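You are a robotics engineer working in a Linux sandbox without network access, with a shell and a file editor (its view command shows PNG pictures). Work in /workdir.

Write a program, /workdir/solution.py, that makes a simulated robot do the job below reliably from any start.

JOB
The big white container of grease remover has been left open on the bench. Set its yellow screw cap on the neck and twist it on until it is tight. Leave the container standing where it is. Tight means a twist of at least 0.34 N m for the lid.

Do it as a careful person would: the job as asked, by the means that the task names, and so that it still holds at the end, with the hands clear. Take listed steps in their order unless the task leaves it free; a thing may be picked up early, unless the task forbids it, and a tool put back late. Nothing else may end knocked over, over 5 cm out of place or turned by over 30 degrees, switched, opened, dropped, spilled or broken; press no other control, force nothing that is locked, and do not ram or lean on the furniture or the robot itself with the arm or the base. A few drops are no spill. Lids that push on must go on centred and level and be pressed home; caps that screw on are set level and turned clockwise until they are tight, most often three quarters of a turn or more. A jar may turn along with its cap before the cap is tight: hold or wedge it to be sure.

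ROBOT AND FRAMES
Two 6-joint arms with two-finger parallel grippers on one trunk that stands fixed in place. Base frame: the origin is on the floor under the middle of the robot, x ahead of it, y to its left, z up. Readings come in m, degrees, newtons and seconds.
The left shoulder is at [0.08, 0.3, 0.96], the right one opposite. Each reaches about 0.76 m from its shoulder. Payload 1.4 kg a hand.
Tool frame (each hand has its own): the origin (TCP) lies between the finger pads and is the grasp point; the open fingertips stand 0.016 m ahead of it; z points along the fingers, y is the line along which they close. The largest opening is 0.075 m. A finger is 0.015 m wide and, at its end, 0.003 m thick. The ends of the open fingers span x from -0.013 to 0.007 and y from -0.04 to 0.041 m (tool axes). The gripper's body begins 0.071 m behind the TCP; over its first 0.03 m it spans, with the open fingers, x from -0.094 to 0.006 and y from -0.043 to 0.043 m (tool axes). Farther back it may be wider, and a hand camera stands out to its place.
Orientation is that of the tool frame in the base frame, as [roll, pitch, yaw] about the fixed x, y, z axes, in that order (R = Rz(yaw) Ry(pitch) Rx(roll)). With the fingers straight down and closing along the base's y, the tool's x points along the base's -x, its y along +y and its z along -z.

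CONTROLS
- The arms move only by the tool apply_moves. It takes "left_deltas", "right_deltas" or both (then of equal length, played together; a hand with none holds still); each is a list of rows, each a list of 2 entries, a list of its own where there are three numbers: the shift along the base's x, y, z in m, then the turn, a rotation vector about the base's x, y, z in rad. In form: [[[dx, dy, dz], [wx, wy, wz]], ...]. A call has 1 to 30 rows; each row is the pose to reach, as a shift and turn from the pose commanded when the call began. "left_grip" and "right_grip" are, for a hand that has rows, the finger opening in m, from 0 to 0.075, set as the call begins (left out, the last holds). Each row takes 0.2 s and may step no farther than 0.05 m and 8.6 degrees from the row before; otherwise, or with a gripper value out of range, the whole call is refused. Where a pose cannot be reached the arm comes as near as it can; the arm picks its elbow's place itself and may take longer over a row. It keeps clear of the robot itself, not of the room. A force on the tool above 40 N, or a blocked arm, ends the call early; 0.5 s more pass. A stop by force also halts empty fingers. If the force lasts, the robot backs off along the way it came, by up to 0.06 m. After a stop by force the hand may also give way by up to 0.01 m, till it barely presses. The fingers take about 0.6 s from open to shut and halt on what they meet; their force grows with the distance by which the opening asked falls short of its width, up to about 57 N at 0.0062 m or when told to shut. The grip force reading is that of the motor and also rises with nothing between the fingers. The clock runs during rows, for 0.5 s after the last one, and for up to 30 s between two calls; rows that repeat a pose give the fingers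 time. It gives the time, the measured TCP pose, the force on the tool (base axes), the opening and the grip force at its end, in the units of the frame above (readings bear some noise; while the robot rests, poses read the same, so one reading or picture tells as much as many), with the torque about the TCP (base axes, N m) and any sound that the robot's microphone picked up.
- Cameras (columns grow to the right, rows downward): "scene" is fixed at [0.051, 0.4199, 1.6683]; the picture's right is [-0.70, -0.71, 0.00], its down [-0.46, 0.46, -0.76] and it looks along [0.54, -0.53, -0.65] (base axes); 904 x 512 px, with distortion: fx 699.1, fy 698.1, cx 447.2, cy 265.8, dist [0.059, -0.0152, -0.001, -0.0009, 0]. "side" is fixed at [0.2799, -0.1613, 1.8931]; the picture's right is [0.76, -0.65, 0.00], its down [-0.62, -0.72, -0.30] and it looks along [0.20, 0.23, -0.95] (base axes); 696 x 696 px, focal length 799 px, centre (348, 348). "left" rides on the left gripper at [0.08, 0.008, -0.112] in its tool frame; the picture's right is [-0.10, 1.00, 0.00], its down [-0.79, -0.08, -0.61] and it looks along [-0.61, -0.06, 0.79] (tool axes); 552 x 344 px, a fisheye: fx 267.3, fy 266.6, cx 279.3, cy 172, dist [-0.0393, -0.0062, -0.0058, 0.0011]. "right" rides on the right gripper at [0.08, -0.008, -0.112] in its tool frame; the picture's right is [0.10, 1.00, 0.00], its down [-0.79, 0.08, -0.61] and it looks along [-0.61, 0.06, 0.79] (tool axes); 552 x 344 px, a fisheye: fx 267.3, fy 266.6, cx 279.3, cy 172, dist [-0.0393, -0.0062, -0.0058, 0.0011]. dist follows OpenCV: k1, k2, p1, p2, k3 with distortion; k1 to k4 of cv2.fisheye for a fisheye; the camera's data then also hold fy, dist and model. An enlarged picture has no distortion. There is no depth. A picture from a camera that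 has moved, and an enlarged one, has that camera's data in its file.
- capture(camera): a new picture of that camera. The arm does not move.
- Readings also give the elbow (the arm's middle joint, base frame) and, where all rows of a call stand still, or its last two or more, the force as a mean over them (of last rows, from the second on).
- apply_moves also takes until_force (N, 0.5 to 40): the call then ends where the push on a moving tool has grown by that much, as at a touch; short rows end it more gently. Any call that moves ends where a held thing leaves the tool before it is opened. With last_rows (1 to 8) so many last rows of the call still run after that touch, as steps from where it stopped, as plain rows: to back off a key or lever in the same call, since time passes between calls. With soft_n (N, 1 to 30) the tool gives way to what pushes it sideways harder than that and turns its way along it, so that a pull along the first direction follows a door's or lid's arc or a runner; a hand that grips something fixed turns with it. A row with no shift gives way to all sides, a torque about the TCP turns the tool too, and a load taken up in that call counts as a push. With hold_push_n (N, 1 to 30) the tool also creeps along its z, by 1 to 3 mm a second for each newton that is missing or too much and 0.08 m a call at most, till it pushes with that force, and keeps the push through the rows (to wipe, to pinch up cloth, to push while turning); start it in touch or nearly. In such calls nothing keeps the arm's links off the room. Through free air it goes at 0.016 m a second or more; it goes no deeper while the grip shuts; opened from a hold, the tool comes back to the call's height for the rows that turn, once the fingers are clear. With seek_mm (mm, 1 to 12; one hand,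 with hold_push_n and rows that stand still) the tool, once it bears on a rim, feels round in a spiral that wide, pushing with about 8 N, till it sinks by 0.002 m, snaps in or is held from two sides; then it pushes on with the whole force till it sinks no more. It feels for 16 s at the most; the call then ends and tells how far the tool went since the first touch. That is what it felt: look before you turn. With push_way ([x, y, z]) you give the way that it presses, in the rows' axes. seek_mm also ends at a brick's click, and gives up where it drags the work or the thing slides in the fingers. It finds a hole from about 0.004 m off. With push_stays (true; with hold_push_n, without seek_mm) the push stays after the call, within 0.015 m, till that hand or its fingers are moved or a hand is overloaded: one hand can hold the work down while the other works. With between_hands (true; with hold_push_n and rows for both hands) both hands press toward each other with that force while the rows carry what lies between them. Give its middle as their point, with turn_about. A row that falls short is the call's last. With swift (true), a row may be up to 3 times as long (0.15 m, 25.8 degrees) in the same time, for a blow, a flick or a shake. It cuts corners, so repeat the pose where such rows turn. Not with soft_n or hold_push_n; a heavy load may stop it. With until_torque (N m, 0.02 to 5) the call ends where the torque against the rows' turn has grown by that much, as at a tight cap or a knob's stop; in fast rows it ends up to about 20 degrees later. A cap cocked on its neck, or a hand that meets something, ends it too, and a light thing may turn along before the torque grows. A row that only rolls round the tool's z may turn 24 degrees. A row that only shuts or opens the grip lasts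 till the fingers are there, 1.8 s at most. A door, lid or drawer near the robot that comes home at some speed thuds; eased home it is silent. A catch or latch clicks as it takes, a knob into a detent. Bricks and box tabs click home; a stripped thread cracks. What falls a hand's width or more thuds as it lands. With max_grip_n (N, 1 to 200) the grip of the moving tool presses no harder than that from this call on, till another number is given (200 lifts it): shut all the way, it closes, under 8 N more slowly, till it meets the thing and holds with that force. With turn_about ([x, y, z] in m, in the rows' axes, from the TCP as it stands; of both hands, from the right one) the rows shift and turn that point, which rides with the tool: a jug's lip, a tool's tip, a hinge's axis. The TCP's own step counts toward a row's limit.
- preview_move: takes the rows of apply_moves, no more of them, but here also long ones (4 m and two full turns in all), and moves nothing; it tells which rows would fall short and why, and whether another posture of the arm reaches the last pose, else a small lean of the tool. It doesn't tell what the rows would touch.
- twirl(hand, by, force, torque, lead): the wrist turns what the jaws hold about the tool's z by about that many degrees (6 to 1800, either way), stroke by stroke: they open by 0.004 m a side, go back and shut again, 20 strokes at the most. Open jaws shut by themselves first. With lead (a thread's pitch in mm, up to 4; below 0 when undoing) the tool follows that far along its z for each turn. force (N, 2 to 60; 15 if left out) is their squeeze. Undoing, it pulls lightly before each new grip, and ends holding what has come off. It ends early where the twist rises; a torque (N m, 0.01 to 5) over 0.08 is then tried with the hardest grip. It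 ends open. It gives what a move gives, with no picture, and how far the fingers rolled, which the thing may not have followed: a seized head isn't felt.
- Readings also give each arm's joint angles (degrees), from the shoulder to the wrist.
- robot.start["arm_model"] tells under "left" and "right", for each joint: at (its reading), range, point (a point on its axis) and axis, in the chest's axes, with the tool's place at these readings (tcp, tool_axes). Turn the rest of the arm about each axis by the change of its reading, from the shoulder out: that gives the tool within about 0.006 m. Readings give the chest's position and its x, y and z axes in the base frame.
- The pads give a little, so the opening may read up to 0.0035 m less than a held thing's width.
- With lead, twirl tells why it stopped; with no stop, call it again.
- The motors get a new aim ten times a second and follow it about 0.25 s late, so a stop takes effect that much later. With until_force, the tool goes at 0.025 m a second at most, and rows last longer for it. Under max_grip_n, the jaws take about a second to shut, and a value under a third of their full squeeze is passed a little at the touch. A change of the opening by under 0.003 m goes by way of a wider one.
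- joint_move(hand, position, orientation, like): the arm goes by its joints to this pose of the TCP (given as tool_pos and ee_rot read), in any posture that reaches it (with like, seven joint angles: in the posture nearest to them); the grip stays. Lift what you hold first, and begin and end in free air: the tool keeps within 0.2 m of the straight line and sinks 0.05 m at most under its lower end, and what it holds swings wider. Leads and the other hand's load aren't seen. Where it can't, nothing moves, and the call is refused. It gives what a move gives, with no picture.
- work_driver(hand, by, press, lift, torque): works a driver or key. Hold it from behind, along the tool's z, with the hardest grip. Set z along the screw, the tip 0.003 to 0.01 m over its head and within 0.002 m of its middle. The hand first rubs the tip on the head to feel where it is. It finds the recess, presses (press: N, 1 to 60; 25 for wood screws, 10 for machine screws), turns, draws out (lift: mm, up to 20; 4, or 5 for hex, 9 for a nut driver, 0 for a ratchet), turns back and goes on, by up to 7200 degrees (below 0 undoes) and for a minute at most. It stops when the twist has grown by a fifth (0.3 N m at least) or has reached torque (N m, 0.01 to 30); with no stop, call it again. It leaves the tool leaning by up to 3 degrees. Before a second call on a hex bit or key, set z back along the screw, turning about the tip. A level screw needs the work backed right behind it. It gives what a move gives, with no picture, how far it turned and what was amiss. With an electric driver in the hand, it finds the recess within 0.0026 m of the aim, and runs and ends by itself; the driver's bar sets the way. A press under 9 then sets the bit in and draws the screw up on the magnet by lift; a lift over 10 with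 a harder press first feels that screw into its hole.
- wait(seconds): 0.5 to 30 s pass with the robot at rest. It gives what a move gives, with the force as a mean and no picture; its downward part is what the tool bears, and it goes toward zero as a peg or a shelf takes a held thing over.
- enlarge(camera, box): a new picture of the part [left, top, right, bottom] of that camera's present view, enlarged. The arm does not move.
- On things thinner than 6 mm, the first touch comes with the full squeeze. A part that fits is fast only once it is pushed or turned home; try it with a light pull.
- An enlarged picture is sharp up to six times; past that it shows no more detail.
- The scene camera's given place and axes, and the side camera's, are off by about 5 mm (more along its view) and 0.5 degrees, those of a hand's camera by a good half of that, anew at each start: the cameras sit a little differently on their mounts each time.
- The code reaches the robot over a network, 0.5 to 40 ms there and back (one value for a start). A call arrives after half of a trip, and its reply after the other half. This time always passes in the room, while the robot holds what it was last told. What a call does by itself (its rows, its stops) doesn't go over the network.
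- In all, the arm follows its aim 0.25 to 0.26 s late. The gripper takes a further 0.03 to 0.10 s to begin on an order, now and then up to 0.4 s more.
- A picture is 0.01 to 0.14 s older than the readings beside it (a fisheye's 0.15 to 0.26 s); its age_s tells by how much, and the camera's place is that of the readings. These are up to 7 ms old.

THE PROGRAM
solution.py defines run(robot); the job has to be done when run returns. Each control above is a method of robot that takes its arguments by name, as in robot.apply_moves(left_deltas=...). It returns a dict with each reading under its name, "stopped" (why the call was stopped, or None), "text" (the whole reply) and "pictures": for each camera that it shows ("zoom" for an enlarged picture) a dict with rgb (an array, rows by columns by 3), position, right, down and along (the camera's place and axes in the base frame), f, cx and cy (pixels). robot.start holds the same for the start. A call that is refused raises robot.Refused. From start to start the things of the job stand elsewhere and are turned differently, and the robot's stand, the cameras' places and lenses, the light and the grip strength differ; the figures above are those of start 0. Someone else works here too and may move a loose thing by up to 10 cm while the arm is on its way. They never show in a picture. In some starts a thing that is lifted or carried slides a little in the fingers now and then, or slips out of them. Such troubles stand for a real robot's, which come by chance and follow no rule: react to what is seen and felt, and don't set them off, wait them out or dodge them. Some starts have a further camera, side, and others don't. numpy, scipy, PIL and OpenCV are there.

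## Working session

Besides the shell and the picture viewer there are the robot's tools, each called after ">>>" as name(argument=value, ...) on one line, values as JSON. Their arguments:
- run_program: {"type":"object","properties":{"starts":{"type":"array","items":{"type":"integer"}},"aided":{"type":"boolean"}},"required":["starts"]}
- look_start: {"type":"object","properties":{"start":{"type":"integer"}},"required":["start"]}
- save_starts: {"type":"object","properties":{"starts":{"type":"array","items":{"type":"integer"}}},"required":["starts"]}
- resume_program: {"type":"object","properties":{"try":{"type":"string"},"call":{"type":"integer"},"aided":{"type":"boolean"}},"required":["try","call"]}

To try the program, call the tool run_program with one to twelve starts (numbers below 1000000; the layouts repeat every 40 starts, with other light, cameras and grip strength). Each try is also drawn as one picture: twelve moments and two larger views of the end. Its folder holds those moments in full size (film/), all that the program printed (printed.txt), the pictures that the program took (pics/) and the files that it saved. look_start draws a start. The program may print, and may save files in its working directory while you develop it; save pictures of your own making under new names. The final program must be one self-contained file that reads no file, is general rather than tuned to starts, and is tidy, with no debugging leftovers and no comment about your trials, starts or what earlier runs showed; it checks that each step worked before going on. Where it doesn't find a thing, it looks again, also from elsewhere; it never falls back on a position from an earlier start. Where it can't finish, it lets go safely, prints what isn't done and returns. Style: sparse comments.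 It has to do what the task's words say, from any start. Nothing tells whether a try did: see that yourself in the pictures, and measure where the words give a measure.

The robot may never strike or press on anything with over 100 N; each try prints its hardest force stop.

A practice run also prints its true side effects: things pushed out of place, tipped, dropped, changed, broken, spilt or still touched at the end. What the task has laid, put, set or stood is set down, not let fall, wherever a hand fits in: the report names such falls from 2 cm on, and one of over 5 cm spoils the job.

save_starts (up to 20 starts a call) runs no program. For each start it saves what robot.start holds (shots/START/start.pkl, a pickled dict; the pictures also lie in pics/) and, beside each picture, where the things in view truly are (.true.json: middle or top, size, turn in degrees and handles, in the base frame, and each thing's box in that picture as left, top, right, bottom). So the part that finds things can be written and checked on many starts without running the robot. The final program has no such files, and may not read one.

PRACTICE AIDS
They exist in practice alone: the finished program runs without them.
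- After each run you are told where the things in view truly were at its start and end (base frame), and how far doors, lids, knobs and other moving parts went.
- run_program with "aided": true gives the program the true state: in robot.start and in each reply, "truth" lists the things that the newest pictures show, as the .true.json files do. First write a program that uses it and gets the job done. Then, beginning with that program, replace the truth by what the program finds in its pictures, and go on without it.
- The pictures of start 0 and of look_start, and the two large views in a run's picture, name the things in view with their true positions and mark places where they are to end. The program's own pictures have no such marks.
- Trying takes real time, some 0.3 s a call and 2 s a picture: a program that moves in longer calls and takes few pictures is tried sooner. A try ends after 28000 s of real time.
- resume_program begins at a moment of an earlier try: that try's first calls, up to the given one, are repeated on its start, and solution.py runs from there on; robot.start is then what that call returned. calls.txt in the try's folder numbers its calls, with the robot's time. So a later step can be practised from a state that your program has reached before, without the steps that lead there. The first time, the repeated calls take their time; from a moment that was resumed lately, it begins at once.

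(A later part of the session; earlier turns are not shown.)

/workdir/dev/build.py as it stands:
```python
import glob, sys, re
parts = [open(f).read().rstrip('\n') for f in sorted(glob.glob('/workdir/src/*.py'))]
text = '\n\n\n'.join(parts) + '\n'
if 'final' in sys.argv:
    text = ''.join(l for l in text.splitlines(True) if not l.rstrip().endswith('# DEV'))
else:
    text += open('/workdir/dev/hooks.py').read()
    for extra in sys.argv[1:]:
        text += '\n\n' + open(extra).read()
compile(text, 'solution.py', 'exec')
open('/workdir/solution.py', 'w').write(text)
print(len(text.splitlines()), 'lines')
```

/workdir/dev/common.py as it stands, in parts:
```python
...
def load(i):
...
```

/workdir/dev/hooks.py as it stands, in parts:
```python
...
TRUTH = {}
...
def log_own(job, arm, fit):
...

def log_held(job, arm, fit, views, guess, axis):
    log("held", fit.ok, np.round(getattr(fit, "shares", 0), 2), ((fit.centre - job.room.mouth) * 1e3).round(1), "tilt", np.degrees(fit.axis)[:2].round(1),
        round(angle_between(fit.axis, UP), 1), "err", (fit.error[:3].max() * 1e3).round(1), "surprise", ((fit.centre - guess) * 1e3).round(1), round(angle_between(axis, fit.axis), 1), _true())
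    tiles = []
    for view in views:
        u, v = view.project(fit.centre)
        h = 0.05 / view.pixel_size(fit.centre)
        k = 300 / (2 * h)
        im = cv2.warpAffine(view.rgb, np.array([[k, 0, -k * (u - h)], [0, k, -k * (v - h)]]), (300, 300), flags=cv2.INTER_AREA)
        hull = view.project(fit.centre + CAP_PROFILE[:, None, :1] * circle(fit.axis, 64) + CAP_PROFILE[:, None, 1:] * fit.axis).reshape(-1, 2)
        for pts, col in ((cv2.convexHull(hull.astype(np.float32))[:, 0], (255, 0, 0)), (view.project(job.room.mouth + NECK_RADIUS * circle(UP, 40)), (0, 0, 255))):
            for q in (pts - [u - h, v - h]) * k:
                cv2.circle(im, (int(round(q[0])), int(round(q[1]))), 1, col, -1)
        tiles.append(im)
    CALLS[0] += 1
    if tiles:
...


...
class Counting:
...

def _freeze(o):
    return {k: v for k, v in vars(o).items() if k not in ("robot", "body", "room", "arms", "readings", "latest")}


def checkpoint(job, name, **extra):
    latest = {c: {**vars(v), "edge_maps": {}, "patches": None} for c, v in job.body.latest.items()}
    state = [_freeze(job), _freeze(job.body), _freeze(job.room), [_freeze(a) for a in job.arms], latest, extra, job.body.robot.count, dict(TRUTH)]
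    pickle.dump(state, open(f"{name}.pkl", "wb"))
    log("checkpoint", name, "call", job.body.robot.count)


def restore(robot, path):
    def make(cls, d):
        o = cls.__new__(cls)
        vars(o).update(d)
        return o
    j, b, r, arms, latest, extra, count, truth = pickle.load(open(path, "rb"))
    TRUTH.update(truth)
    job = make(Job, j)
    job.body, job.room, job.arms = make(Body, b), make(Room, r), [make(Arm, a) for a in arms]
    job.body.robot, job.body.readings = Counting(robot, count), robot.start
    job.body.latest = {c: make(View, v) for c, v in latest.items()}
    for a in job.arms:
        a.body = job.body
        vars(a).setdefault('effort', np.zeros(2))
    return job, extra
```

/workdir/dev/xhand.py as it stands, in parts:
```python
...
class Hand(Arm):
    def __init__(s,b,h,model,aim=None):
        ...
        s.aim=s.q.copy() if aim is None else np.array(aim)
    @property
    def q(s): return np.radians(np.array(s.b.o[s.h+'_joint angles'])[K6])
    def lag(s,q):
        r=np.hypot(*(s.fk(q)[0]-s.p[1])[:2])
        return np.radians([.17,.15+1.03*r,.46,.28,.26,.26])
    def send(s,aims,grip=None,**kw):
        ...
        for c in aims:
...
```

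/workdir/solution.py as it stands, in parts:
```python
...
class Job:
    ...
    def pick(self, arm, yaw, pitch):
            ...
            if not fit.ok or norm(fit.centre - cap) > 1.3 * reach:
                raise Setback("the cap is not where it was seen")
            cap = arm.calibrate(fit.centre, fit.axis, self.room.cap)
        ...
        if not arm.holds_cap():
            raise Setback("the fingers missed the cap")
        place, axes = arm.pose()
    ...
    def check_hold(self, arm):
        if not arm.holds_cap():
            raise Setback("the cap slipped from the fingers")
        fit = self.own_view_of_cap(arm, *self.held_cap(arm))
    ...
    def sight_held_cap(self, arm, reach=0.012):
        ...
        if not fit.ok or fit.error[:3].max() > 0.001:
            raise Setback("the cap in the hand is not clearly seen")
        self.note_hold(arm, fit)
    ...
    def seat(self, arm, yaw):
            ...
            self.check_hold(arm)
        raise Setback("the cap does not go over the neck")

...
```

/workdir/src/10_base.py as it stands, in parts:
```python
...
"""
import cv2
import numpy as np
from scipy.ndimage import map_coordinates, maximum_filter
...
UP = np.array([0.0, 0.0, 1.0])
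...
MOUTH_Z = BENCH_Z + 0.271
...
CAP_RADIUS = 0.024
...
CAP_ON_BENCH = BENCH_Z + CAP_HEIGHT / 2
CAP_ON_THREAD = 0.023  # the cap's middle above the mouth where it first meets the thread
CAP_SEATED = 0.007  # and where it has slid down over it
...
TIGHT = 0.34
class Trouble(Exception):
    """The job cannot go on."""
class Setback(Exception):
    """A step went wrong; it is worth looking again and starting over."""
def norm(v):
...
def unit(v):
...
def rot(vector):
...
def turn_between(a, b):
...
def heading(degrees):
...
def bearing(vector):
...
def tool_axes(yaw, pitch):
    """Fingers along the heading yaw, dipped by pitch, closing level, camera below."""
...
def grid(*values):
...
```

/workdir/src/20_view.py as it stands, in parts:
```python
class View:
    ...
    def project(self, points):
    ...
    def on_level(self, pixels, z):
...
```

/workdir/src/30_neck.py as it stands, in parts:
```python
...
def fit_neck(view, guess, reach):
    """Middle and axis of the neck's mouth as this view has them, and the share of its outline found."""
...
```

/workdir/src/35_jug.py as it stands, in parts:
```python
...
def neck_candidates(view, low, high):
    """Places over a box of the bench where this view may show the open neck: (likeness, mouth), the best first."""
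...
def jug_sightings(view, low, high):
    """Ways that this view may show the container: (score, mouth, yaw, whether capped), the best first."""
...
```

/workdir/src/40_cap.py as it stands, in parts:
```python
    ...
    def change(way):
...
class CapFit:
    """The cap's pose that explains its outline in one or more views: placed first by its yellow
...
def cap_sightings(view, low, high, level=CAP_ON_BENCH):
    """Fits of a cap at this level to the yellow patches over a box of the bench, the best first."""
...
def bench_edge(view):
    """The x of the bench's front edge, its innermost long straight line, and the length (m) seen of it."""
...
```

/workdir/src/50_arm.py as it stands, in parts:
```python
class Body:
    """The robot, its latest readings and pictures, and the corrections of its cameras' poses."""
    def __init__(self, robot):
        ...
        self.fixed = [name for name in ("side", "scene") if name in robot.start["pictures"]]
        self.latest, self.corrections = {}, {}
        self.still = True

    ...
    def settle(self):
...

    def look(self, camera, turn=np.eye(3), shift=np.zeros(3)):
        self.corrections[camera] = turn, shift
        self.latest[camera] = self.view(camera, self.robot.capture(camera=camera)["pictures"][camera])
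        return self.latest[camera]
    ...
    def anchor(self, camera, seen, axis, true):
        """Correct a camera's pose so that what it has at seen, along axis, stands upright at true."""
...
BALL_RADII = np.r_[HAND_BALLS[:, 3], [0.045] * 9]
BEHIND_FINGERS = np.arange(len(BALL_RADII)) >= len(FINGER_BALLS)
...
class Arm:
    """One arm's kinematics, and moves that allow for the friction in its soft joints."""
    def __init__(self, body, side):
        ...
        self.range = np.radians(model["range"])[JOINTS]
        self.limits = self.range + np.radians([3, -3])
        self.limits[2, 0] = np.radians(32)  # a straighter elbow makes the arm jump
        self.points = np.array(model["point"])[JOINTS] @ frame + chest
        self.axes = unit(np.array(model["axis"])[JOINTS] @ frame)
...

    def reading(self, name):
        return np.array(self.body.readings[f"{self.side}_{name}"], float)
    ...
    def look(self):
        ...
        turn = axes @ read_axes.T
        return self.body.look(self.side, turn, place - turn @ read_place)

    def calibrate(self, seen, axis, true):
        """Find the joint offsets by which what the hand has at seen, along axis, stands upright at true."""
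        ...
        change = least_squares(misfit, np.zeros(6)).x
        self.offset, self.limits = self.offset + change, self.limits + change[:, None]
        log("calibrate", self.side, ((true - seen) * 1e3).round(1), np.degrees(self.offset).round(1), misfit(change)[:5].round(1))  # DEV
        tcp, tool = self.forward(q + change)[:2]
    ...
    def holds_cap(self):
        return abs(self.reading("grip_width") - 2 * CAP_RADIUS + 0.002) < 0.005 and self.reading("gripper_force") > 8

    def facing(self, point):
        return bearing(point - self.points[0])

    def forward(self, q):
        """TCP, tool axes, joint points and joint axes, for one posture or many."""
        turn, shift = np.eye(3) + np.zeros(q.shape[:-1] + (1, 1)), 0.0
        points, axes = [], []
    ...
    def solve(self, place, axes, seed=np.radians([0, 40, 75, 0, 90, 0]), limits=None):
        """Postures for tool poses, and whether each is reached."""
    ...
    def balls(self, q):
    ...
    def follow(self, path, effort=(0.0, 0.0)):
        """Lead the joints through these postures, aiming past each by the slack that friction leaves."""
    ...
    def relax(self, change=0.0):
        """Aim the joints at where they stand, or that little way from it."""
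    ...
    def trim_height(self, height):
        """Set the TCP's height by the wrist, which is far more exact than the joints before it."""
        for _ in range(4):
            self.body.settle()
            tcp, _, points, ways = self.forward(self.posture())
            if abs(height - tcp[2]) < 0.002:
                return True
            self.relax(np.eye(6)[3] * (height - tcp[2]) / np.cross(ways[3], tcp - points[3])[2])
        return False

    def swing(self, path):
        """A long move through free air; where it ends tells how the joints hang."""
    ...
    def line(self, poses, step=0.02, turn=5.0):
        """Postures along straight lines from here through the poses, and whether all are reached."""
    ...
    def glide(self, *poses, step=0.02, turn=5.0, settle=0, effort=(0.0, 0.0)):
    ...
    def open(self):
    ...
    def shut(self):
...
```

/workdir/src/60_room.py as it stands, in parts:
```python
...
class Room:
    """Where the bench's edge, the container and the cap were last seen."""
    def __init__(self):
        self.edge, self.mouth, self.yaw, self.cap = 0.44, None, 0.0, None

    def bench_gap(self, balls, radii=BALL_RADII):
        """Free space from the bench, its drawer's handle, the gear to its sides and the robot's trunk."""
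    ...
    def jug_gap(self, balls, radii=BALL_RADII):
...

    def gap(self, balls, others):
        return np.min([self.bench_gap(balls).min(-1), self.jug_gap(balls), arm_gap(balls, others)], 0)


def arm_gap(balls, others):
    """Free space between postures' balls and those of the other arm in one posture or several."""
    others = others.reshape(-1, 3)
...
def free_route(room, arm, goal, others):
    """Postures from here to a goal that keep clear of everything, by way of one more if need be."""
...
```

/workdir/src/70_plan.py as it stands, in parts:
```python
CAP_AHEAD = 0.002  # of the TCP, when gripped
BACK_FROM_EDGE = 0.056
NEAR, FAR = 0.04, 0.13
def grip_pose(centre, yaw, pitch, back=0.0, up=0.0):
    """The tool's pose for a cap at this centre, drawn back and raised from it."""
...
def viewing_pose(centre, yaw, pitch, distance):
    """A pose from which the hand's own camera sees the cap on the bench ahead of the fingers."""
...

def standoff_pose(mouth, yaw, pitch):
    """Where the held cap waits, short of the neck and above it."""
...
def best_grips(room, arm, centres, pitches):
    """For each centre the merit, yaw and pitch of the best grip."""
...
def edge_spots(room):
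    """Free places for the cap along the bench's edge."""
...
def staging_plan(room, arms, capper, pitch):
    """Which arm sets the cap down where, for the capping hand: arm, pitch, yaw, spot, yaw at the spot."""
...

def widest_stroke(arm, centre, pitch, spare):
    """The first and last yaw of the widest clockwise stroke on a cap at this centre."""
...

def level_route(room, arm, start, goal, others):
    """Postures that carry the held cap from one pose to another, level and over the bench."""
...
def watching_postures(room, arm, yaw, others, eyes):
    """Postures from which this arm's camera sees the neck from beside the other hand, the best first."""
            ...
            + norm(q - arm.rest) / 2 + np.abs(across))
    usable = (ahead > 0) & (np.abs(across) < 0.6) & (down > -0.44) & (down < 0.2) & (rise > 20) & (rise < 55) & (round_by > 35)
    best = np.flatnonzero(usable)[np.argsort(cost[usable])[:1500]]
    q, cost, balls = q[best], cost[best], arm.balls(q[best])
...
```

View /workdir/start0/pics/000_scene.png

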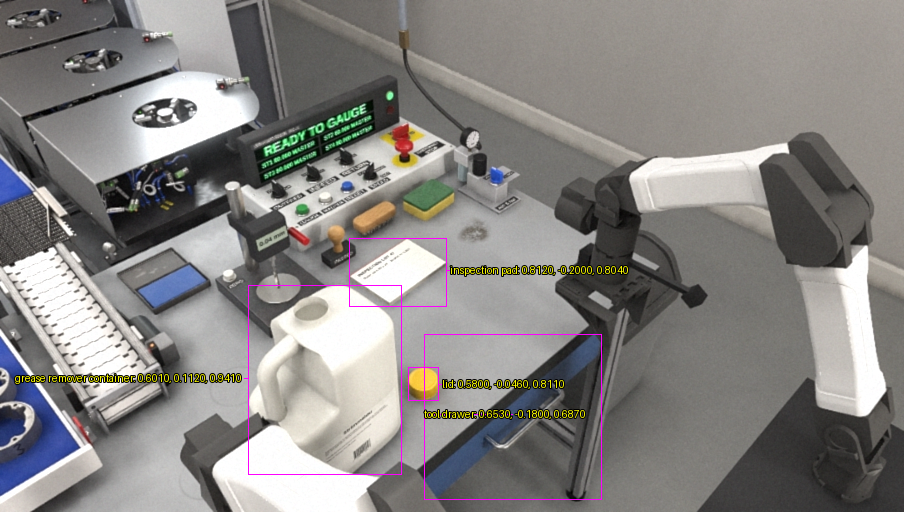

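```bash
cd /workdir; cp -r src dev/src_old_1; python - <<'EOF'
import re
def sub(path, old, new, count=1):
    s=open(path).read()
    assert s.count(old)>=1, (path, old)
    open(path,'w').write(s.replace(old,new) if count==0 else s.replace(old,new,count))
p='src/50_arm.py'
sub(p,'''        self.latest, self.corrections = {}, {}
''','''        self.latest, self.corrections = {}, {camera: (np.eye(3), np.zeros(3)) for camera in self.fixed}
''')
sub(p,'''    def look(self, camera, turn=np.eye(3), shift=np.zeros(3)):
        self.corrections[camera] = turn, shift
''','''    def look(self, camera):
''')
sub(p,'''        self.limits = self.range + np.radians([3, -3])
        self.limits[2, 0] = np.radians(32)  # a straighter elbow makes the arm jump
''','''        self.safe_range = self.range + np.radians([3, -3])
        self.safe_range[2, 0] = np.radians(32)  # a straighter elbow makes the arm jump
''')
sub(p,'''    def reading(self, name):''','''    @property
    def limits(self):
        return self.safe_range + self.offset[:, None]

    def reading(self, name):''')
sub(p,'''        return self.body.look(self.side, turn, place - turn @ read_place)
''','''        self.body.corrections[self.side] = turn, place - turn @ read_place
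        return self.body.look(self.side)
''')
sub(p,'''        self.offset, self.limits = self.offset + change, self.limits + change[:, None]
''','''        self.offset = self.offset + change
''')
sub(p,'''    def facing(self, point):
        return bearing(point - self.points[0])
''','''    def facing(self, point):
        return bearing(point - self.points[0])

    def yaw(self):
        return bearing(self.pose()[1][:, 1] @ rot(UP * np.pi / 2))
''')
sub(p,'''        for _ in range(4):
            self.body.settle()
            tcp, _, points, ways = self.forward(self.posture())
            if abs(height - tcp[2]) < 0.002:
                return True
            self.relax(np.eye(6)[3] * (height - tcp[2]) / np.cross(ways[3], tcp - points[3])[2])
        return False
''','''        for _ in range(4):
            self.body.settle()
            tcp, _, points, ways = self.forward(self.posture())
            if abs(height - tcp[2]) < 0.003:
                return
            self.relax(np.eye(6)[3] * (height - tcp[2]) / np.cross(ways[3], tcp - points[3])[2])
''')
s=open(p).read().rstrip('\n')
s+='''


class Hold:
    """Where the cap sits in a hand, in the tool's frame."""

    def __init__(self, arm, centre, axis):
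        place, axes = arm.pose()
        self.arm, self.centre, self.axis = arm, (centre - place) @ axes, axis @ axes
        self.pitch = np.degrees(np.arctan2(-self.axis[2], -self.axis[0]))

    def cap(self):
        place, axes = self.arm.pose()
        return place + axes @ self.centre, axes @ self.axis

    def pose(self, yaw, centre, axis=UP):
        """The tool's pose that puts the cap at this centre, along this axis."""
        axes = tool_axes(yaw, self.pitch)
        axes = turn_between(axes @ self.axis, axis) @ axes
        return centre - axes @ self.centre, axes
'''
open(p,'w').write(s)

p='src/60_room.py'
sub(p,'''        self.edge, self.mouth, self.yaw, self.cap = 0.44, None, 0.0, None
''','''        self.edge, self.mouth, self.yaw, self.capped, self.cap = 0.44, None, 0.0, False, None
''')
sub(p,'''    def gap(self, balls, others):
        return np.min([self.bench_gap(balls).min(-1), self.jug_gap(balls), arm_gap(balls, others)], 0)
''','''    def gap(self, balls, others):
        gaps = [self.bench_gap(balls).min(-1), self.jug_gap(balls), arm_gap(balls, others)]
        if self.cap is not None:
            gaps.append((norm(balls - self.cap) - BALL_RADII - CAP_RADIUS).min(-1))
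        return np.min(gaps, 0)
''')

p='src/70_plan.py'
sub(p,'CAP_AHEAD = 0.002 ','CAP_AHEAD = 0.004 ')
s=open(p).read()
a=s.index('def widest_stroke'); b=s.index('def level_route')
s=s[:a]+'''def turning_plan(room, arm, spare):
    """Worth, pitch, first and last yaw of the best clockwise stroke on the seated cap."""
    facing = arm.facing(room.mouth)
    yaws, pitches = facing + np.arange(-30, 30.1, 2.5), np.array([1, 3, 5, 8])
    q, reached = arm.solve(*grip_pose(room.mouth + spare * heading(facing), yaws, pitches[:, None], up=CAP_SEATED))
    gaps = room.jug_gap(arm.balls(q)[..., BEHIND_FINGERS, :], BALL_RADII[BEHIND_FINGERS])
    plans = [(0.0, pitches[0], facing, facing)]
    for pitch, usable, gap in zip(pitches, reached & (gaps > 0.003), gaps):
        for start, end in np.flatnonzero(np.diff(np.r_[False, usable, False])).reshape(-1, 2):
            plans.append((yaws[end - 1] - yaws[start] + 700 * min(gap[start:end].min(), 0.012), pitch, yaws[end - 1], yaws[start]))
    return max(plans)


def capping_plan(room, arm):
    """How well this arm can seat and turn the cap, and the pitch that suits it best."""
    facing = arm.facing(room.mouth)
    pitch, spare = grid([2, 5, 8, 11, 14], np.arange(0, 0.041, 0.004))
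    hover = room.mouth + spare[:, None] * heading(facing) + (CAP_ON_THREAD + 0.012) * UP
    reached = arm.solve(*grip_pose(hover, facing, pitch + np.array([[-4], [4]])))[1].all(0)
    worth = np.where(reached, 500 * spare - np.abs(pitch - 8), -20 - pitch)
    return turning_plan(room, arm, 0.006)[0] + worth.max(), pitch[worth.argmax()]


def side_grip_plan(room, arms):
    """The capping arm, its pitch, and its yaw for gripping the cap where it lies; None if it cannot."""
    plans = []
    for arm in arms:
        worth, pitch = capping_plan(room, arm)
        merit, yaws, _ = best_grips(room, arm, np.vstack([room.cap, edge_spots(room)]), [pitch])
        ready = merit[0] > merit[1:].max() - 0.018
        plans.append((worth + 8 * ready, arm, pitch, yaws[0] if ready else None))
    return max(plans, key=lambda plan: plan[0])[1:]


'''+s[b:]
s=s.replace("(down > -0.44) & (down < 0.2) & (rise > 20) & (rise < 55) & (round_by > 35)\n",
 "(down > -0.44) & (down < np.minimum(np.abs(across) - 0.28, 0.2))\n    usable &= (rise > 20) & (rise < 55) & (round_by > 35)\n")
open(p,'w').write(s)
EOF
cat > src/75_scout.py <<'EOF'
SEARCH_LOW, SEARCH_HIGH = np.array([0.42, -0.42]), np.array([0.92, 0.46])


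class Scout:
    """Keeps the room's picture true, and sights the cap with all the cameras that see the neck."""

    def __init__(self, body, room, arms):
        self.body, self.room, self.arms = body, room, arms
        self.edge_seen, self.caps, self.eyes, self.watcher = False, {}, [], None

    def other(self, arm):
        return self.arms[arm is self.arms[0]]

    def other_balls(self, arm):
        other = self.other(arm)
        return other.balls(other.posture())

    def travel(self, arm, posture):
        if np.abs(posture - arm.posture()).max() > np.radians(4):
            arm.swing(free_route(self.room, arm, posture, self.other_balls(arm)))

    def find_neck(self, camera, guess, reach, share=0.55):
        """The mouth's middle and axis as a camera has them, or None."""
        zoom = self.body.zoom(camera, guess, 0.04)
        if not zoom:
            return None
        centre, axis, found = fit_neck(zoom, guess, reach)
        log("neck", camera, centre, axis, round(found, 2))  # DEV
        return (centre, axis) if found >= share else None

    def find_jug(self, camera, view):
        """The mouth, the handle's heading, and the open neck's fit (None under the cap); or None."""
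        for score, mouth, yaw, capped in jug_sightings(view, SEARCH_LOW, SEARCH_HIGH)[:2]:
            log("jug", camera, round(score, 2), mouth, yaw, capped)  # DEV
            if capped and score > 0.3:
                return mouth, yaw, None
            neck = not capped and score > 0.22 and self.find_neck(camera, mouth, 0.006)
            if neck:
                return neck[0] if view.on_hand else view.on_level(view.project(neck[0]), MOUTH_Z), yaw, neck
        return None

    def find_cap(self, view):
        for fit in cap_sightings(view, SEARCH_LOW, SEARCH_HIGH):
            return view.on_level(view.project(fit.centre), CAP_ON_BENCH)
        return None

    def lookouts(self):
        """Sets of views to search: as the arms stand, with the arms aside, then from each raised hand."""
        yield {camera: self.body.look(camera) for camera in self.body.fixed}
        for arm, side in zip(self.arms, (1, -1)):
            self.travel(arm, arm.rest + np.radians([30 * side, -10, 0, 0, 0, 0]))
        yield {camera: self.body.look(camera) for camera in self.body.fixed}
        for y, yaw in ((0.2, -22), (0.1, 8), (0.33, -40)):
            for arm, side in zip(self.arms, (1, -1)):
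                self.travel(arm, arm.solve(np.array([0.41, side * y, 1.16]), tool_axes(side * yaw, 58))[0])
                yield {arm.side: arm.look()}
                self.travel(arm, arm.rest)

    def survey(self):
        """Find the bench's edge, the container and the cap."""
        room = self.room
        room.mouth, room.cap, self.caps, self.watcher = None, None, {}, None
        for views in self.lookouts():
            for camera, view in views.items():
                self.take_in(camera, view)
            if self.edge_seen and room.mouth is not None and (room.capped or room.cap is not None):
                log("survey", room.edge, room.mouth, room.yaw, room.capped, room.cap, self.eyes)  # DEV
                return
        raise Trouble(f"the {'bench' if not self.edge_seen else 'container' if room.mouth is None else 'cap'} is not to be seen")

    def take_in(self, camera, view):
        room = self.room
        if not self.edge_seen:
            edge, length = bench_edge(view)
            if length > 0.25:
                room.edge, self.edge_seen = edge, True
        jug = self.find_jug(camera, view)
        if jug and room.mouth is None:
            room.mouth, room.yaw, room.capped = np.r_[jug[0][:2], MOUTH_Z], jug[1], jug[2] is None
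            self.eyes = []
        if jug and not view.on_hand and camera not in self.eyes and norm(jug[0] - room.mouth) < 0.05:
            self.eyes.append(camera)
            if jug[2] and not room.capped:
                self.body.anchor(camera, *jug[2], room.mouth)
        cap = None if jug and jug[2] is None else self.find_cap(view)
        if cap is not None and not view.on_hand:
            self.caps[camera] = cap
        if room.cap is None:
            room.cap = cap

    def check_jug(self):
        """Raise a setback if the container no longer stands where it stood."""
        room = self.room
        for camera in self.eyes:
            jug = camera in self.body.fixed and self.find_jug(camera, self.body.look(camera))
            if jug:
                if norm(jug[0] - room.mouth) > 0.005 or abs((jug[1] - room.yaw + 180) % 360 - 180) > 20:
                    room.mouth, room.yaw = jug[:2]
                    raise Setback("the container has been moved")
                return

    def check_cap(self):
        for camera, before in self.caps.items():
            now = self.find_cap(self.body.look(camera))
            if now is not None:
                if norm(now - before) > 0.012:
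                    self.room.cap = now
                    raise Setback("the cap has been moved")
                return

    def post_watch(self, arm, yaw, busy):
        """Put the free hand where its camera sees the neck, clear of the busy one's way."""
        room, body = self.room, self.body
        arm.shut()
        lenses = [body.latest[camera].pos for camera in self.eyes]
        for posture in watching_postures(room, arm, yaw, busy, lenses)[:60:15]:
            self.travel(arm, posture)
            self.check_jug()
            for _, guess in neck_candidates(arm.look(), room.mouth - 0.08, room.mouth + 0.08)[:2]:
                neck = self.find_neck(arm.side, guess, 0.008, 0.6)
                if neck:
                    body.anchor(arm.side, *neck, room.mouth)
                    neck = self.find_neck(arm.side, room.mouth, 0.004, 0.75)
                    if neck:
                        body.anchor(arm.side, *neck, room.mouth)
                        self.watcher = arm.side
                        return
                    break
        raise Setback("the free hand's camera does not see the neck")

    def check_neck(self):
        neck = self.find_neck(self.watcher, self.room.mouth, 0.004)
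        if not neck or norm(neck[0] - self.room.mouth) > 0.004:
            raise Setback("the neck is no longer where it was")

    def own_view(self, arm, guess, axis=UP, reach=0.012):
        """The cap as the arm's own camera has it, which is true to the fingers."""
        fit = CapFit([arm.look()], guess, axis, reach, 4.0)
        zoom = self.body.zoom(arm.side, fit.centre, 0.04) if fit.share > 0.2 else None
        if zoom:
            fit = CapFit([zoom], fit.centre, axis, 0.01, 4.0)
        log_own(self, arm, fit)  # DEV
        return fit

    def all_views(self, guess, axis=UP, reach=0.012):
        """The cap relative to the neck, as the cameras set right by the neck have it together."""
        cameras = self.eyes + [self.watcher] * bool(self.watcher)
        views = [view for view in (self.body.zoom(camera, guess, 0.035 + reach) for camera in cameras) if view]
        fit = CapFit(views, guess, axis, reach, 4.0)
        log_held(self, fit, views, guess, axis)  # DEV
        return fit
EOF
cat > src/78_turn.py <<'EOF'
AIMED_TWIST = TIGHT + 0.13
PRESS = 6.0  # N; keeps the container from turning along


class Turner:
    """Turns the seated cap stroke by stroke. The hand's camera finds it at both ends of each."""

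    def __init__(self, scout, arm):
        self.scout, self.arm = scout, arm
        _, self.pitch, self.first, self.last = turning_plan(scout.room, arm, 0.003)
        log("turning", self.pitch, self.first, self.last)  # DEV
        if self.first - self.last < 12:
            raise Setback("the hand has no room to turn the cap")
        self.ends = np.array([scout.room.mouth + CAP_SEATED * UP] * 2)
        self.idle = self.twist = self.best = self.turned = self.strained = 0.0

    def centre(self, yaw):
        return self.ends[0] + (self.ends[1] - self.ends[0]) * (yaw - self.last) / (self.first - self.last)

    def sweep(self, yaw):
        start = self.arm.yaw()
        yaws = np.linspace(start, yaw, int(abs(yaw - start) / 6) + 2)[1:]
        self.arm.glide(*[grip_pose(self.centre(at), at, self.pitch) for at in yaws], turn=7.5)

    def sight(self, end):
        self.sweep((self.last, self.first)[end])
        fit = self.scout.own_view(self.arm, self.ends[end])
        if not fit.ok:
            raise Setback("the cap is not seen on the neck")
        self.ends[end] = fit.centre

    def gauge_friction(self):
        """The twist that the joints' friction shows in a stroke with open fingers."""
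        self.sight(1)
        twists = []
        for yaw in np.linspace(self.first, self.last, 8)[1:]:
            self.sweep(yaw)
            twists.append(self.arm.reading("moment")[2])
        self.idle = np.mean(twists)
        log("idle", twists)  # DEV

    def grip(self):
        arm = self.arm
        self.sight(0)
        self.sight(1)
        for _ in range(3):
            arm.glide(grip_pose(self.ends[1], self.first, self.pitch))
            arm.trim_height(self.ends[1, 2])
            if abs(arm.pose()[0][2] - self.ends[1, 2]) < 0.006:
                arm.shut()
                if arm.holds_cap() and abs(arm.pose()[0][2] - self.ends[1, 2]) < 0.008:
                    return
                arm.open()
            self.sight(1)
        raise Setback("the fingers get no good grip on the cap")

    def stroke(self):
        """Grip, turn and let go; tells whether the cap would turn no further."""
        arm = self.arm
        self.grip()
        place, axes = arm.pose()
        hold = (self.ends[1] - place) @ axes
        shift, hold = -hold[1] * axes[:, 1], hold * [1, 0, 1]
        yaw = start = arm.yaw()
        twists, stuck = [0.0], False
        while yaw > self.last and not stuck:
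            loaded = self.twist > 0.14
            step = min(3 if loaded else 7, yaw - self.last + 0.5)
            yaw -= step
            axes = tool_axes(yaw, self.pitch) @ rot([0, 0, np.arcsin(arm.pose()[1][2, 1])])
            arm.glide((self.centre(yaw) + shift - axes @ hold, axes), turn=7.5, effort=(PRESS if loaded else 2.0, self.twist))
            twists.append(arm.reading("moment")[2] - self.idle)
            recent = np.mean(twists[-2:])
            self.twist, self.best = np.clip(0.3 * self.twist + 0.7 * twists[-1], 0, 0.7), max(self.best, recent)
            self.strained = 0.0 if recent < 0.14 and len(twists) > 2 else self.strained + step * (twists[-1] > 0.2)
            stuck = recent > AIMED_TWIST or self.strained > 28
            log("twist", round(twists[-1], 2), round(self.twist, 2), round(self.strained))  # DEV
        self.turned += start - arm.yaw()
        arm.relax()
        arm.open()
        log("stroke", self.turned, self.best, self.strained, stuck)  # DEV
        return stuck

    def tighten(self):
        """Tells whether the cap took a tight cap's twist, in one grip and again in a fresh one."""
        self.gauge_friction()
        while self.turned < 720:
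            if self.stroke():
                self.best, self.strained = 0.0, min(self.strained, 19)
                if self.stroke():
                    return self.best > TIGHT + 0.05
        return False
EOF
cat > src/80_job.py <<'EOF'
ATTEMPTS = 7


class Job:
    def __init__(self, robot):
        self.body, self.room = Body(robot), Room()
        self.arms = [Arm(self.body, side) for side in ("left", "right")]
        self.scout = Scout(self.body, self.room, self.arms)
        self.busy, self.hold = None, None  # the arm that is at the cap, and its hold while it carries it
        self.seated = self.tight = False

    def approach(self, arm, true, reach):
        """Sight the cap with the arm's own camera and set the arm right by it."""
        fit = self.scout.own_view(arm, true, reach=reach)
        if not fit.ok or norm(fit.centre - true) > 1.3 * reach:
            raise Setback("the cap is not where it was seen")
        return arm.calibrate(fit.centre, fit.axis, true)

    def take(self, arm, cap):
        arm.shut()
        if not arm.holds_cap():
            raise Setback("the fingers missed the cap")
        self.hold, self.room.cap = Hold(arm, cap, UP), None

    def check_hold(self):
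        arm = self.hold.arm
        self.body.settle()
        if not arm.holds_cap():
            raise Setback("the cap slipped from the fingers")
        fit = self.scout.own_view(arm, *self.hold.cap())
        if fit.ok:
            self.hold = Hold(arm, fit.centre, fit.axis)

    def pick(self, arm, yaw, pitch):
        scout, seen = self.scout, self.room.cap
        scout.travel(arm, arm.solve(*viewing_pose(seen, yaw, pitch, FAR))[0])
        scout.check_jug()
        scout.check_cap()
        cap = self.approach(arm, seen, 0.05)
        self.busy = arm
        arm.glide(viewing_pose(cap, yaw, pitch, NEAR))
        cap = self.approach(arm, seen, 0.015)
        arm.glide(grip_pose(cap, yaw, pitch, 0.008, 0.014), grip_pose(cap, yaw, pitch), step=0.012, settle=1)
        self.take(arm, cap)
        place, axes = arm.pose()
        arm.glide((place + 0.02 * UP, axes), (place + carrying_height(pitch) * UP, axes))
        self.check_hold()
        scout.check_jug()

    def carry(self, goal):
        arm = self.hold.arm
        arm.swing(level_route(self.room, arm, arm.pose(), goal, self.scout.other_balls(arm)))
        self.check_hold()

    def set_down(self, spot, yaw):
        arm = self.hold.arm
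        self.carry(self.hold.pose(yaw, spot + carrying_height(self.hold.pitch) * UP))
        arm.glide(*[self.hold.pose(yaw, spot + up * UP) for up in (0.02, 0.004, -0.002)], step=0.012)
        self.hold, self.room.cap = None, spot
        self.let_go(arm)

    def let_go(self, arm):
        """Open the fingers, back away from the cap and go to rest."""
        if arm is self.busy:
            arm.relax()
            arm.open()
            place, axes = arm.pose()
            arm.follow(arm.line([(place - back * axes[:, 2] + up * UP, axes) for back, up in ((0.02, 0.01), (0.08, 0.025))])[0])
            self.busy = None
        self.scout.travel(arm, arm.rest)
        if arm.reading("grip_width") < 0.07:
            arm.open()

    def put_back(self):
        """Return the cap in the hand to a free place on the bench."""
        room, arm = self.room, self.hold.arm
        arm.relax()
        cap = self.hold.cap()[0]
        if norm(cap - room.mouth) < 0.07:
            place, axes = arm.pose()
            lifted = place + max(MOUTH_Z + CAP_ON_THREAD + 0.03 - cap[2], 0.02) * UP
            arm.follow(arm.line([(lifted, axes), (lifted - 0.08 * heading(arm.yaw()), axes)])[0])
        self.check_hold()
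        with suppress(Setback):
            self.scout.check_jug()
        spots = edge_spots(room)
        merit, yaws, _ = best_grips(room, arm, spots, [self.hold.pitch])
        best = np.argmax(merit - 0.05 * norm(spots - cap))
        self.set_down(spots[best], yaws[best])

    def withdraw(self):
        for arm in sorted(self.arms, key=lambda arm: arm is self.busy):
            if self.hold and self.hold.arm is arm and arm.holds_cap():
                self.put_back()
            self.let_go(arm)
            arm.offset = np.zeros(6)
        self.hold = None

    def ready_cap(self):
        """Arm, pitch and yaw for a grip from the side, for which the cap may have to be moved first."""
        for _ in range(3):
            capper, level, yaw = side_grip_plan(self.room, self.arms)
            log("plan", capper.side, level, yaw)  # DEV
            if yaw is not None:
                return capper, level, yaw
            arm, pitch, yaw, spot, spot_yaw = staging_plan(self.room, self.arms, capper, level)
            log("stage", arm.side, pitch, yaw, spot, spot_yaw)  # DEV
            self.pick(arm, yaw, pitch)
            self.set_down(spot, spot_yaw)
            self.scout.survey()
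        raise Setback("the cap does not come to lie where it can be gripped")

    def set_cap_on(self):
        room, scout = self.room, self.scout
        arm, pitch, yaw = self.ready_cap()
        facing = arm.facing(room.mouth)
        standoff = standoff_pose(room.mouth, facing, pitch)
        route = level_route(room, arm, grip_pose(room.cap, yaw, pitch, up=carrying_height(pitch)), standoff, scout.other_balls(arm))
        stroke = arm.solve(*grip_pose(room.mouth, facing + np.array([-30, 0, 30]), pitch))[0]
        viewing = arm.solve(*viewing_pose(room.cap, yaw, pitch, FAR))[0]
        scout.post_watch(scout.other(arm), facing, arm.balls(np.vstack([route[::3], stroke, viewing])))
        self.pick(arm, yaw, pitch)
        self.carry(standoff)
        scout.check_neck()
        checkpoint(self, "standoff", yaw=facing)  # DEV
        self.seat(facing)

    def sight_held_cap(self, hold, reach=0.012):
        """The hold as the cameras round the neck have it, which makes up for the arm's own errors."""
        self.body.settle()
        if not hold.arm.holds_cap():
            raise Setback("the cap slipped from the fingers")
        fit = self.scout.all_views(*hold.cap(), reach)
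        if not fit.ok or fit.error[:3].max() > 0.001:
            raise Setback("the cap in the hand is not clearly seen")
        return Hold(hold.arm, fit.centre, fit.axis)

    def seat(self, yaw):
        """Set the cap level on the neck, and rock it round under a light push till it slides down."""
        arm, mouth, ways = self.hold.arm, self.room.mouth, heading(yaw + np.array([0, 90]))

        def pose(up, out=(0, 0), lean=(0, 0)):
            """For the cap so many mm over the thread, shifted (mm) and leant (degrees) ahead and left."""
            centre = mouth + (CAP_ON_THREAD + 0.001 * up) * UP + 0.001 * np.dot(out, ways)
            return hold.pose(yaw, centre, unit(UP + np.radians(lean) @ ways))

        def offset():
            return self.sight_held_cap(hold, 0.02).cap()[0] - mouth

        hold = self.sight_held_cap(self.hold, 0.03)
        for attempt in range(5):
            for up in (16, 8, 8, 8, 8):
                arm.glide(pose(up))
                hold = self.sight_held_cap(hold)
                if up == 8 and norm((hold.cap()[0] - mouth)[:2]) < 0.0013:
                    break
            arm.glide(pose(2), pose(-5), pose(-12))
            for push in (8, 12, 16):
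                height = offset()[2]
                if height < CAP_SEATED + 0.007 or (push > 8 and height > CAP_ON_THREAD - 0.002):
                    break
                ring = heading(np.linspace(0, 360 * (-1)**attempt, 13))[:, :2]
                arm.glide(*[pose(-push, -way * [3, 5 if push == 8 else 2], 4 * way) for way in ring], pose(-push - 6))
            if push == 16 or height < CAP_SEATED + 0.007:
                arm.glide(pose(-16), effort=(1.5, 0))
                if (np.abs(offset() - CAP_SEATED * UP) < 0.0035).all():
                    arm.relax()
                    arm.open()
                    self.hold, self.seated = None, True
                    checkpoint(self, "seated")  # DEV
                    return
            arm.glide(pose(0), pose(16))
            self.check_hold()
        raise Setback("the cap does not go over the neck")

    def reach_for_cap(self):
        """Bring the open fingers of the better placed hand round the cap on the neck."""
        room = self.room
        arm = max(self.arms, key=lambda arm: capping_plan(room, arm)[0])
        true, yaw, pitch = room.mouth + CAP_SEATED * UP, arm.facing(room.mouth), turning_plan(room, arm, 0.003)[1]
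        self.scout.travel(arm, arm.solve(*grip_pose(true, yaw, pitch, 0.09, 0.02))[0])
        cap = self.approach(arm, true, 0.05)
        self.busy = arm
        arm.glide(grip_pose(cap, yaw, pitch, 0.045, 0.005))
        cap = self.approach(arm, true, 0.015)
        arm.glide(grip_pose(cap, yaw, pitch), step=0.012)
        if not self.seated:
            arm.trim_height(cap[2])
            self.take(arm, cap)
            raise Setback("the cap does not sit right on the neck")

    def tighten(self):
        arm, true = self.busy, self.room.mouth + CAP_SEATED * UP
        self.approach(arm, true, 0.035)
        self.tight = Turner(self.scout, arm).tighten()
        if not self.tight:
            self.seated = False
            raise Setback("the cap does not become tight")
        self.let_go(arm)
        self.scout.all_views(true)  # DEV

    def work(self):
        self.scout.survey()
        if not self.room.capped:
            self.seated = self.tight = False
            self.set_cap_on()
            self.tighten()
        elif not self.tight:
            self.reach_for_cap()
            self.tighten()
        else:
            return True
        return False


def run(robot):
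    robot = Counting(robot)  # DEV
    job, setbacks = Job(robot), 0
    while setbacks < ATTEMPTS:
        try:
            job.withdraw()
            if job.work():
                print("Done: the cap is on the container and tight.")
                return
        except Setback as setback:
            setbacks += 1
            print(f"Setback: {setback}.")
        except (Trouble, robot.Refused) as trouble:
            print(f"Giving up: {trouble}.")
            break
    for _ in range(2):
        with suppress(Setback, robot.Refused):
            job.withdraw()
    if not job.tight:
        print("Not done: the cap is", "on the neck but not tight." if job.seated else "not screwed on.")
EOF
python - <<'EOF'
def sub(path, old, new):
    s=open(path).read()
    assert s.count(old)>=1, (path, old)
    open(path,'w').write(s.replace(old,new,1))
import os; os.chdir('/workdir')
sub('src/10_base.py','import cv2\n','from contextlib import suppress\n\nimport cv2\n')
sub('src/70_plan.py','def standoff_pose','''def carrying_height(pitch):
    """How far the cap is lifted off the bench; in a side grip the camera has to clear it too."""
    return 0.11 if pitch < 25 else 0.03


def standoff_pose''')
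sub('dev/hooks.py','def log_held(job, arm, fit, views, guess, axis):','def log_held(job, fit, views, guess, axis):')
s=open('dev/hooks.py').read()
a=s.index('def _freeze')
s=s[:a]+'''def checkpoint(job, name, **extra):
    job.body.still = False
    job.body.settle()
    robot, readings = job.body.robot, job.body.readings
    for v in job.body.latest.values():
        v.edge_maps, v.patches = {}, None
    seen = {}

    def enc(o):
        if isinstance(o, (Job, Body, Room, Arm, Scout, Hold, View)):
            if id(o) not in seen:
                seen[id(o)] = None
                seen[id(o)] = (type(o).__name__, {k: enc(v) for k, v in vars(o).items() if k not in ("robot", "readings")})
            return ("@", id(o))
        if isinstance(o, list):
            return [enc(v) for v in o]
        if isinstance(o, dict):
            return {k: enc(v) for k, v in o.items()}
        return o
    root = enc(job)
    pickle.dump([root, seen, extra, robot.count, dict(TRUTH)], open(f"{name}.pkl", "wb"))
    log("checkpoint", name, "call", robot.count)


def restore(robot, path):
    root, seen, extra, count, truth = pickle.load(open(path, "rb"))
    TRUTH.update(truth)
    made = {k: object.__new__(globals()[cls]) for k, (cls, _) in seen.items()}

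    def dec(o):
        if isinstance(o, tuple) and len(o) == 2 and isinstance(o[0], str) and o[0] == "@":
            return made[o[1]]
        if isinstance(o, list):
            return [dec(v) for v in o]
        if isinstance(o, dict):
            return {k: dec(v) for k, v in o.items()}
        return o
    for k, (_, d) in seen.items():
        vars(made[k]).update(dec(d))
    job = dec(root)
    job.body.robot, job.body.readings = Counting(robot, count), robot.start
    return job, extra
'''
open('dev/hooks.py','w').write(s)
EOF
cat dev/V.py; python dev/build.py
cat > dev/t9.py <<'EOF'
from V import *
log=lambda *a:None
class R: pass
Body.dev=lambda *a:None
for i in map(int,sys.argv[1:]) if len(sys.argv)>1 else range(40):
    s,T=load(i); r=R(); r.start=s; b=Body(r); A={k:Arm(b,k) for k in ('left','right')}; t=time.time()
    room=Room(); d=T.get('tool drawer'); room.edge=d['handles'][0][0]+.023 if d else .58; j=T['grease remover container']
    room.mouth=np.r_[j['centre'][:2],MOUTH_Z]; room.yaw=j['yaw']; room.cap=np.array(T['lid']['centre'])
    o=f'{i:2d}'; P={k:capping_plan(room,a) for k,a in A.items()}; o+=' '+' '.join(f'{k[0]}:{w:.0f}/{p}' for k,(w,p) in P.items())
    a,ph,y=side_grip_plan(room,list(A.values())); other=A['left' if a.side=='right' else 'right']
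    w,tp,f,l=turning_plan(room,a,.003); o+=f' {a.side[0]} turn p{tp} {f-l:.0f} direct {y is not None}'
    try:
        if y is None:
            aa,tilt,y0,spot,y1=staging_plan(room,A.values(),a,ph); o+=f' {aa.side[0]} p{tilt} {y0-aa.facing(room.cap):.0f} {room.cap[1]:.2f}->{spot[1]:.2f}'
            oo=A['left' if aa.side=='right' else 'right']
            o+=f' r{len(level_route(room,aa,grip_pose(room.cap,y0,tilt,up=.03),grip_pose(spot,y1,tilt,up=.03),oo.balls(oo.rest)))}'
            room.cap=spot; a,ph,y=side_grip_plan(room,list(A.values())); other=A['left' if a.side=='right' else 'right']; o+=' '+a.side[0]
        path=level_route(room,a,grip_pose(room.cap,y,ph,up=.11),standoff_pose(room.mouth,a.facing(room.mouth),ph),other.balls(other.rest)); o+=f' route {len(path)}'
        stroke = a.solve(*grip_pose(room.mouth, a.facing(room.mouth) + np.array([-30, 0, 30]), ph))[0]
        busy=a.balls(np.vstack([path[::3],stroke,a.solve(*viewing_pose(room.cap,y,ph,FAR))[0]]))
        W=watching_postures(room,other,a.facing(room.mouth),busy,[s['pictures'][c]['position'] for c in ('side','scene')]); 
        p,Rr=other.forward(W[0])[:2]; L=p+Rr@other.lens; v=room.mouth+.02*UP-L
        o+=f' watch {len(W)} D{norm(v):.2f} el{np.degrees(np.arcsin(-unit(v)[2])):.0f} az{bearing(v)-a.facing(room.mouth):.0f} gap{room.gap(other.balls(W[0]),busy):.3f}'
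        o+=f' {len(free_route(room,other,W[0],a.balls(a.rest)))}'
    except (Setback,IndexError,TypeError) as e: o+=' '+str(e)
    print(o,round(time.time()-t,1),flush=True)
EOF
cd dev; time python t9.py
```

```text
import glob, pickle, json, time, sys
for _f in sorted(glob.glob('/workdir/src/*.py')): exec(compile(open(_f).read(),_f,'exec'))
from common import load, loadpic
np.set_printoptions(precision=4,suppress=True,linewidth=200)
def crop(view,P,r,draws,S=400):
    u,v=view.project(P); h=r/view.pixel_size(P); k=S/(2*h)
    im=cv2.warpAffine(view.rgb,np.array([[k,0,-k*(u-h)],[0,k,-k*(v-h)]]),(S,S),flags=cv2.INTER_CUBIC)
    for pts,col in draws:
        for p in (pts-[u-h,v-h])*k: cv2.circle(im,(int(round(p[0])),int(round(p[1]))),1,col,-1)
    return im
def cap_pts(view,c,a):
    h=view.project(c+CAP_PROFILE[:,None,:1]*circle(a,64)+CAP_PROFILE[:,None,1:]*a).reshape(-1,2)
    return cv2.convexHull(h.astype(np.float32))[:,0]
def save(ims,cols,f='/workdir/dev/v.png'):
    ims=list(ims)+[np.zeros_like(ims[0])]*(-len(ims)%cols)
    cv2.imwrite(f,np.vstack([np.hstack(ims[k:k+cols]) for k in range(0,len(ims),cols)])[:,:,::-1])
1620 lines
 0 l:88/8 r:81/2 l turn p8 60 direct False r p47 40 -0.05->-0.06 r4 l route 18 watch 632 D0.38 el31 az105 gap0.081 21 1.9
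 1 l:88/8 r:-22/2 l turn p8 60 direct False l p47 48 0.13->0.12 r4 l route 13 watch 809 D0.39 el30 az90 gap0.071 25 2.4
 2 l:84/5 r:-22/2 l turn p8 60 direct True route 18 watch 888 D0.38 el39 az99 gap0.077 24 0.8
 3 l:88/8 r:-22/2 l turn p8 60 direct False l p55 0 0.05->0.06 r4 l route 15 watch 845 D0.49 el34 az72 gap0.061 24 2.7
 4 l:68/2 r:-22/2 l turn p3 60 direct False r p47 0 -0.09->-0.06 r4 l route 15 watch 952 D0.37 el33 az97 gap0.091 23 3.5
 5 l:31/2 r:-22/2 l turn p1 50 direct False r p40 -16 0.03->0.06 r4 l route 13 watch 963 D0.37 el33 az96 gap0.094 23 3.1
 6 l:88/8 r:31/2 l turn p8 60 direct False r p47 0 -0.09->-0.09 r6 l route 18 watch 806 D0.39 el33 az99 gap0.085 21 2.6
 7 l:85/8 r:87/8 r turn p8 60 direct False r p40 0 -0.18->-0.18 r2 r route 16 watch 839 D0.30 el22 az-82 gap0.075 20 2.1
 8 l:87/8 r:74/2 l turn p8 60 direct False r p40 0 -0.09->-0.09 r8 l route 19 watch 721 D0.40 el33 az120 gap0.092 22 2.0
 9 l:85/5 r:88/8 r turn p8 60 direct False r p55 0 -0.24->-0.24 r4 r route 15 watch 839 D0.31 el30 az-101 gap0.056 22 1.7
10 l:88/8 r:-22/2 l turn p8 60 direct False l p40 0 -0.02->-0.03 r4 l route 17 watch 866 D0.36 el34 az101 gap0.077 23 2.3
11 l:88/8 r:-22/2 l turn p8 60 direct False l p47 8 0.06->0.06 r2 l route 20 watch 732 D0.43 el32 az98 gap0.074 27 2.6
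12 l:70/2 r:88/8 r turn p8 60 direct False r p47 0 -0.28->-0.27 r4 r route 17 watch 893 D0.35 el37 az-99 gap0.077 22 2.0
13 l:87/8 r:88/8 r turn p8 60 direct False r p55 0 -0.20->-0.21 r4 r route 14 watch 752 D0.29 el30 az-104 gap0.077 19 1.8
14 l:88/8 r:83/5 l turn p8 60 direct True route 19 watch 597 D0.44 el28 az103 gap0.073 20 1.1
15 l:82/2 r:72/2 l turn p8 60 direct False r p47 16 -0.15->-0.15 r4 l route 15 watch 874 D0.35 el32 az88 gap0.065 22 2.5
16 l:88/8 r:13/2 l turn p8 60 direct False r p47 0 -0.09->-0.03 r6 l route 18 watch 809 D0.42 el33 az101 gap0.084 23 1.9
17 l:85/8 r:88/8 r turn p8 60 direct False r p47 40 -0.19->-0.18 r4 r route 14 watch 843 D0.30 el22 az-83 gap0.075 20 1.7
18 l:52/2 r:-22/2 l turn p1 50 direct False r p47 0 -0.09->-0.06 r4 l route 15 watch 952 D0.46 el37 az76 gap0.079 23 2.6
19 l:78/2 r:61/2 l turn p8 60 direct False r p47 0 -0.21->-0.15 r4 l route 18 watch 846 D0.40 el32 az113 gap0.109 22 2.1
20 l:74/2 r:-22/2 l turn p8 60 direct False r p35 0 -0.14->-0.06 r8 l route 15 watch 947 D0.33 el30 az98 gap0.076 22 2.8
21 l:82/2 r:87/8 r turn p8 60 direct False r p55 0 -0.30->-0.24 r4 r route 17 watch 873 D0.31 el29 az-98 gap0.060 22 2.0
22 l:75/2 r:-22/2 l turn p8 60 direct False r p47 0 -0.08->-0.06 r4 l route 15 watch 928 D0.45 el29 az97 gap0.101 22 2.6
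23 l:70/2 r:-22/2 l turn p5 60 direct False the hands have no room to grip the cap 1.4
24 l:88/8 r:80/2 l turn p8 60 direct False r p47 40 0.01->-0.06 r4 l route 19 watch 686 D0.39 el30 az105 gap0.078 21 2.2
25 l:88/8 r:31/2 l turn p8 60 direct False r p47 0 0.03->-0.00 r4 l route 19 watch 722 D0.39 el33 az101 gap0.070 22 2.0
26 l:88/8 r:-22/2 l turn p8 60 direct False l p47 0 0.01->0.06 r4 l route 15 watch 830 D0.38 el32 az94 gap0.074 24 2.4
27 l:88/8 r:-22/2 l turn p8 60 direct False l p55 0 0.00->-0.00 r4 l route 19 watch 779 D0.36 el34 az104 gap0.062 25 2.3
28 l:52/2 r:-22/2 l turn p1 50 direct False r p40 0 -0.07->-0.06 r4 l route 17 watch 891 D0.50 el35 az86 gap0.095 23 2.6
29 l:88/8 r:61/2 l turn p8 60 direct False r p35 0 -0.14->-0.15 r6 l route 19 watch 759 D0.41 el34 az103 gap0.087 23 2.4
30 l:88/8 r:-22/2 l turn p8 60 direct False l p47 0 0.01->-0.00 r4 l route 20 watch 797 D0.39 el35 az97 gap0.062 25 2.3
31 l:88/8 r:-22/2 l turn p8 60 direct True route 17 watch 896 D0.32 el30 az103 gap0.069 22 1.0
32 l:82/2 r:-22/2 l turn p8 60 direct False r p55 0 -0.08->-0.06 r4 l route 14 watch 939 D0.33 el29 az98 gap0.078 22 2.1
33 l:88/8 r:80/2 l turn p8 60 direct False r p47 0 -0.14->-0.12 r6 l route 19 watch 689 D0.43 el35 az105 gap0.074 22 1.9
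34 l:88/8 r:54/2 l turn p8 60 direct False r p40 0 -0.09->-0.12 r4 l route 21 watch 778 D0.42 el34 az103 gap0.071 23 2.1
35 l:76/2 r:-22/2 l turn p8 60 direct False r p55 0 -0.18->-0.15 r4 l route 17 watch 875 D0.32 el30 az101 gap0.057 22 2.5
36 l:87/8 r:-22/2 l turn p8 60 direct False l p47 0 0.08->0.09 r4 l route 15 watch 771 D0.41 el29 az84 gap0.070 25 2.6
37 l:88/8 r:-22/2 l turn p8 60 direct False r p40 0 0.03->0.06 r4 l route 18 watch 812 D0.36 el33 az100 gap0.056 24 2.2
38 l:72/2 r:-22/2 l turn p5 60 direct False r p55 0 -0.09->-0.06 r4 l route 16 watch 914 D0.38 el32 az94 gap0.088 23 2.7
39 l:88/8 r:82/2 l turn p8 60 direct False r p55 0 -0.14->-0.09 r6 l route 20 watch 612 D0.44 el32 az98 gap0.072 22 1.9
real	1m28.287s
user	2m6.619s
sys	0m5.818s
```

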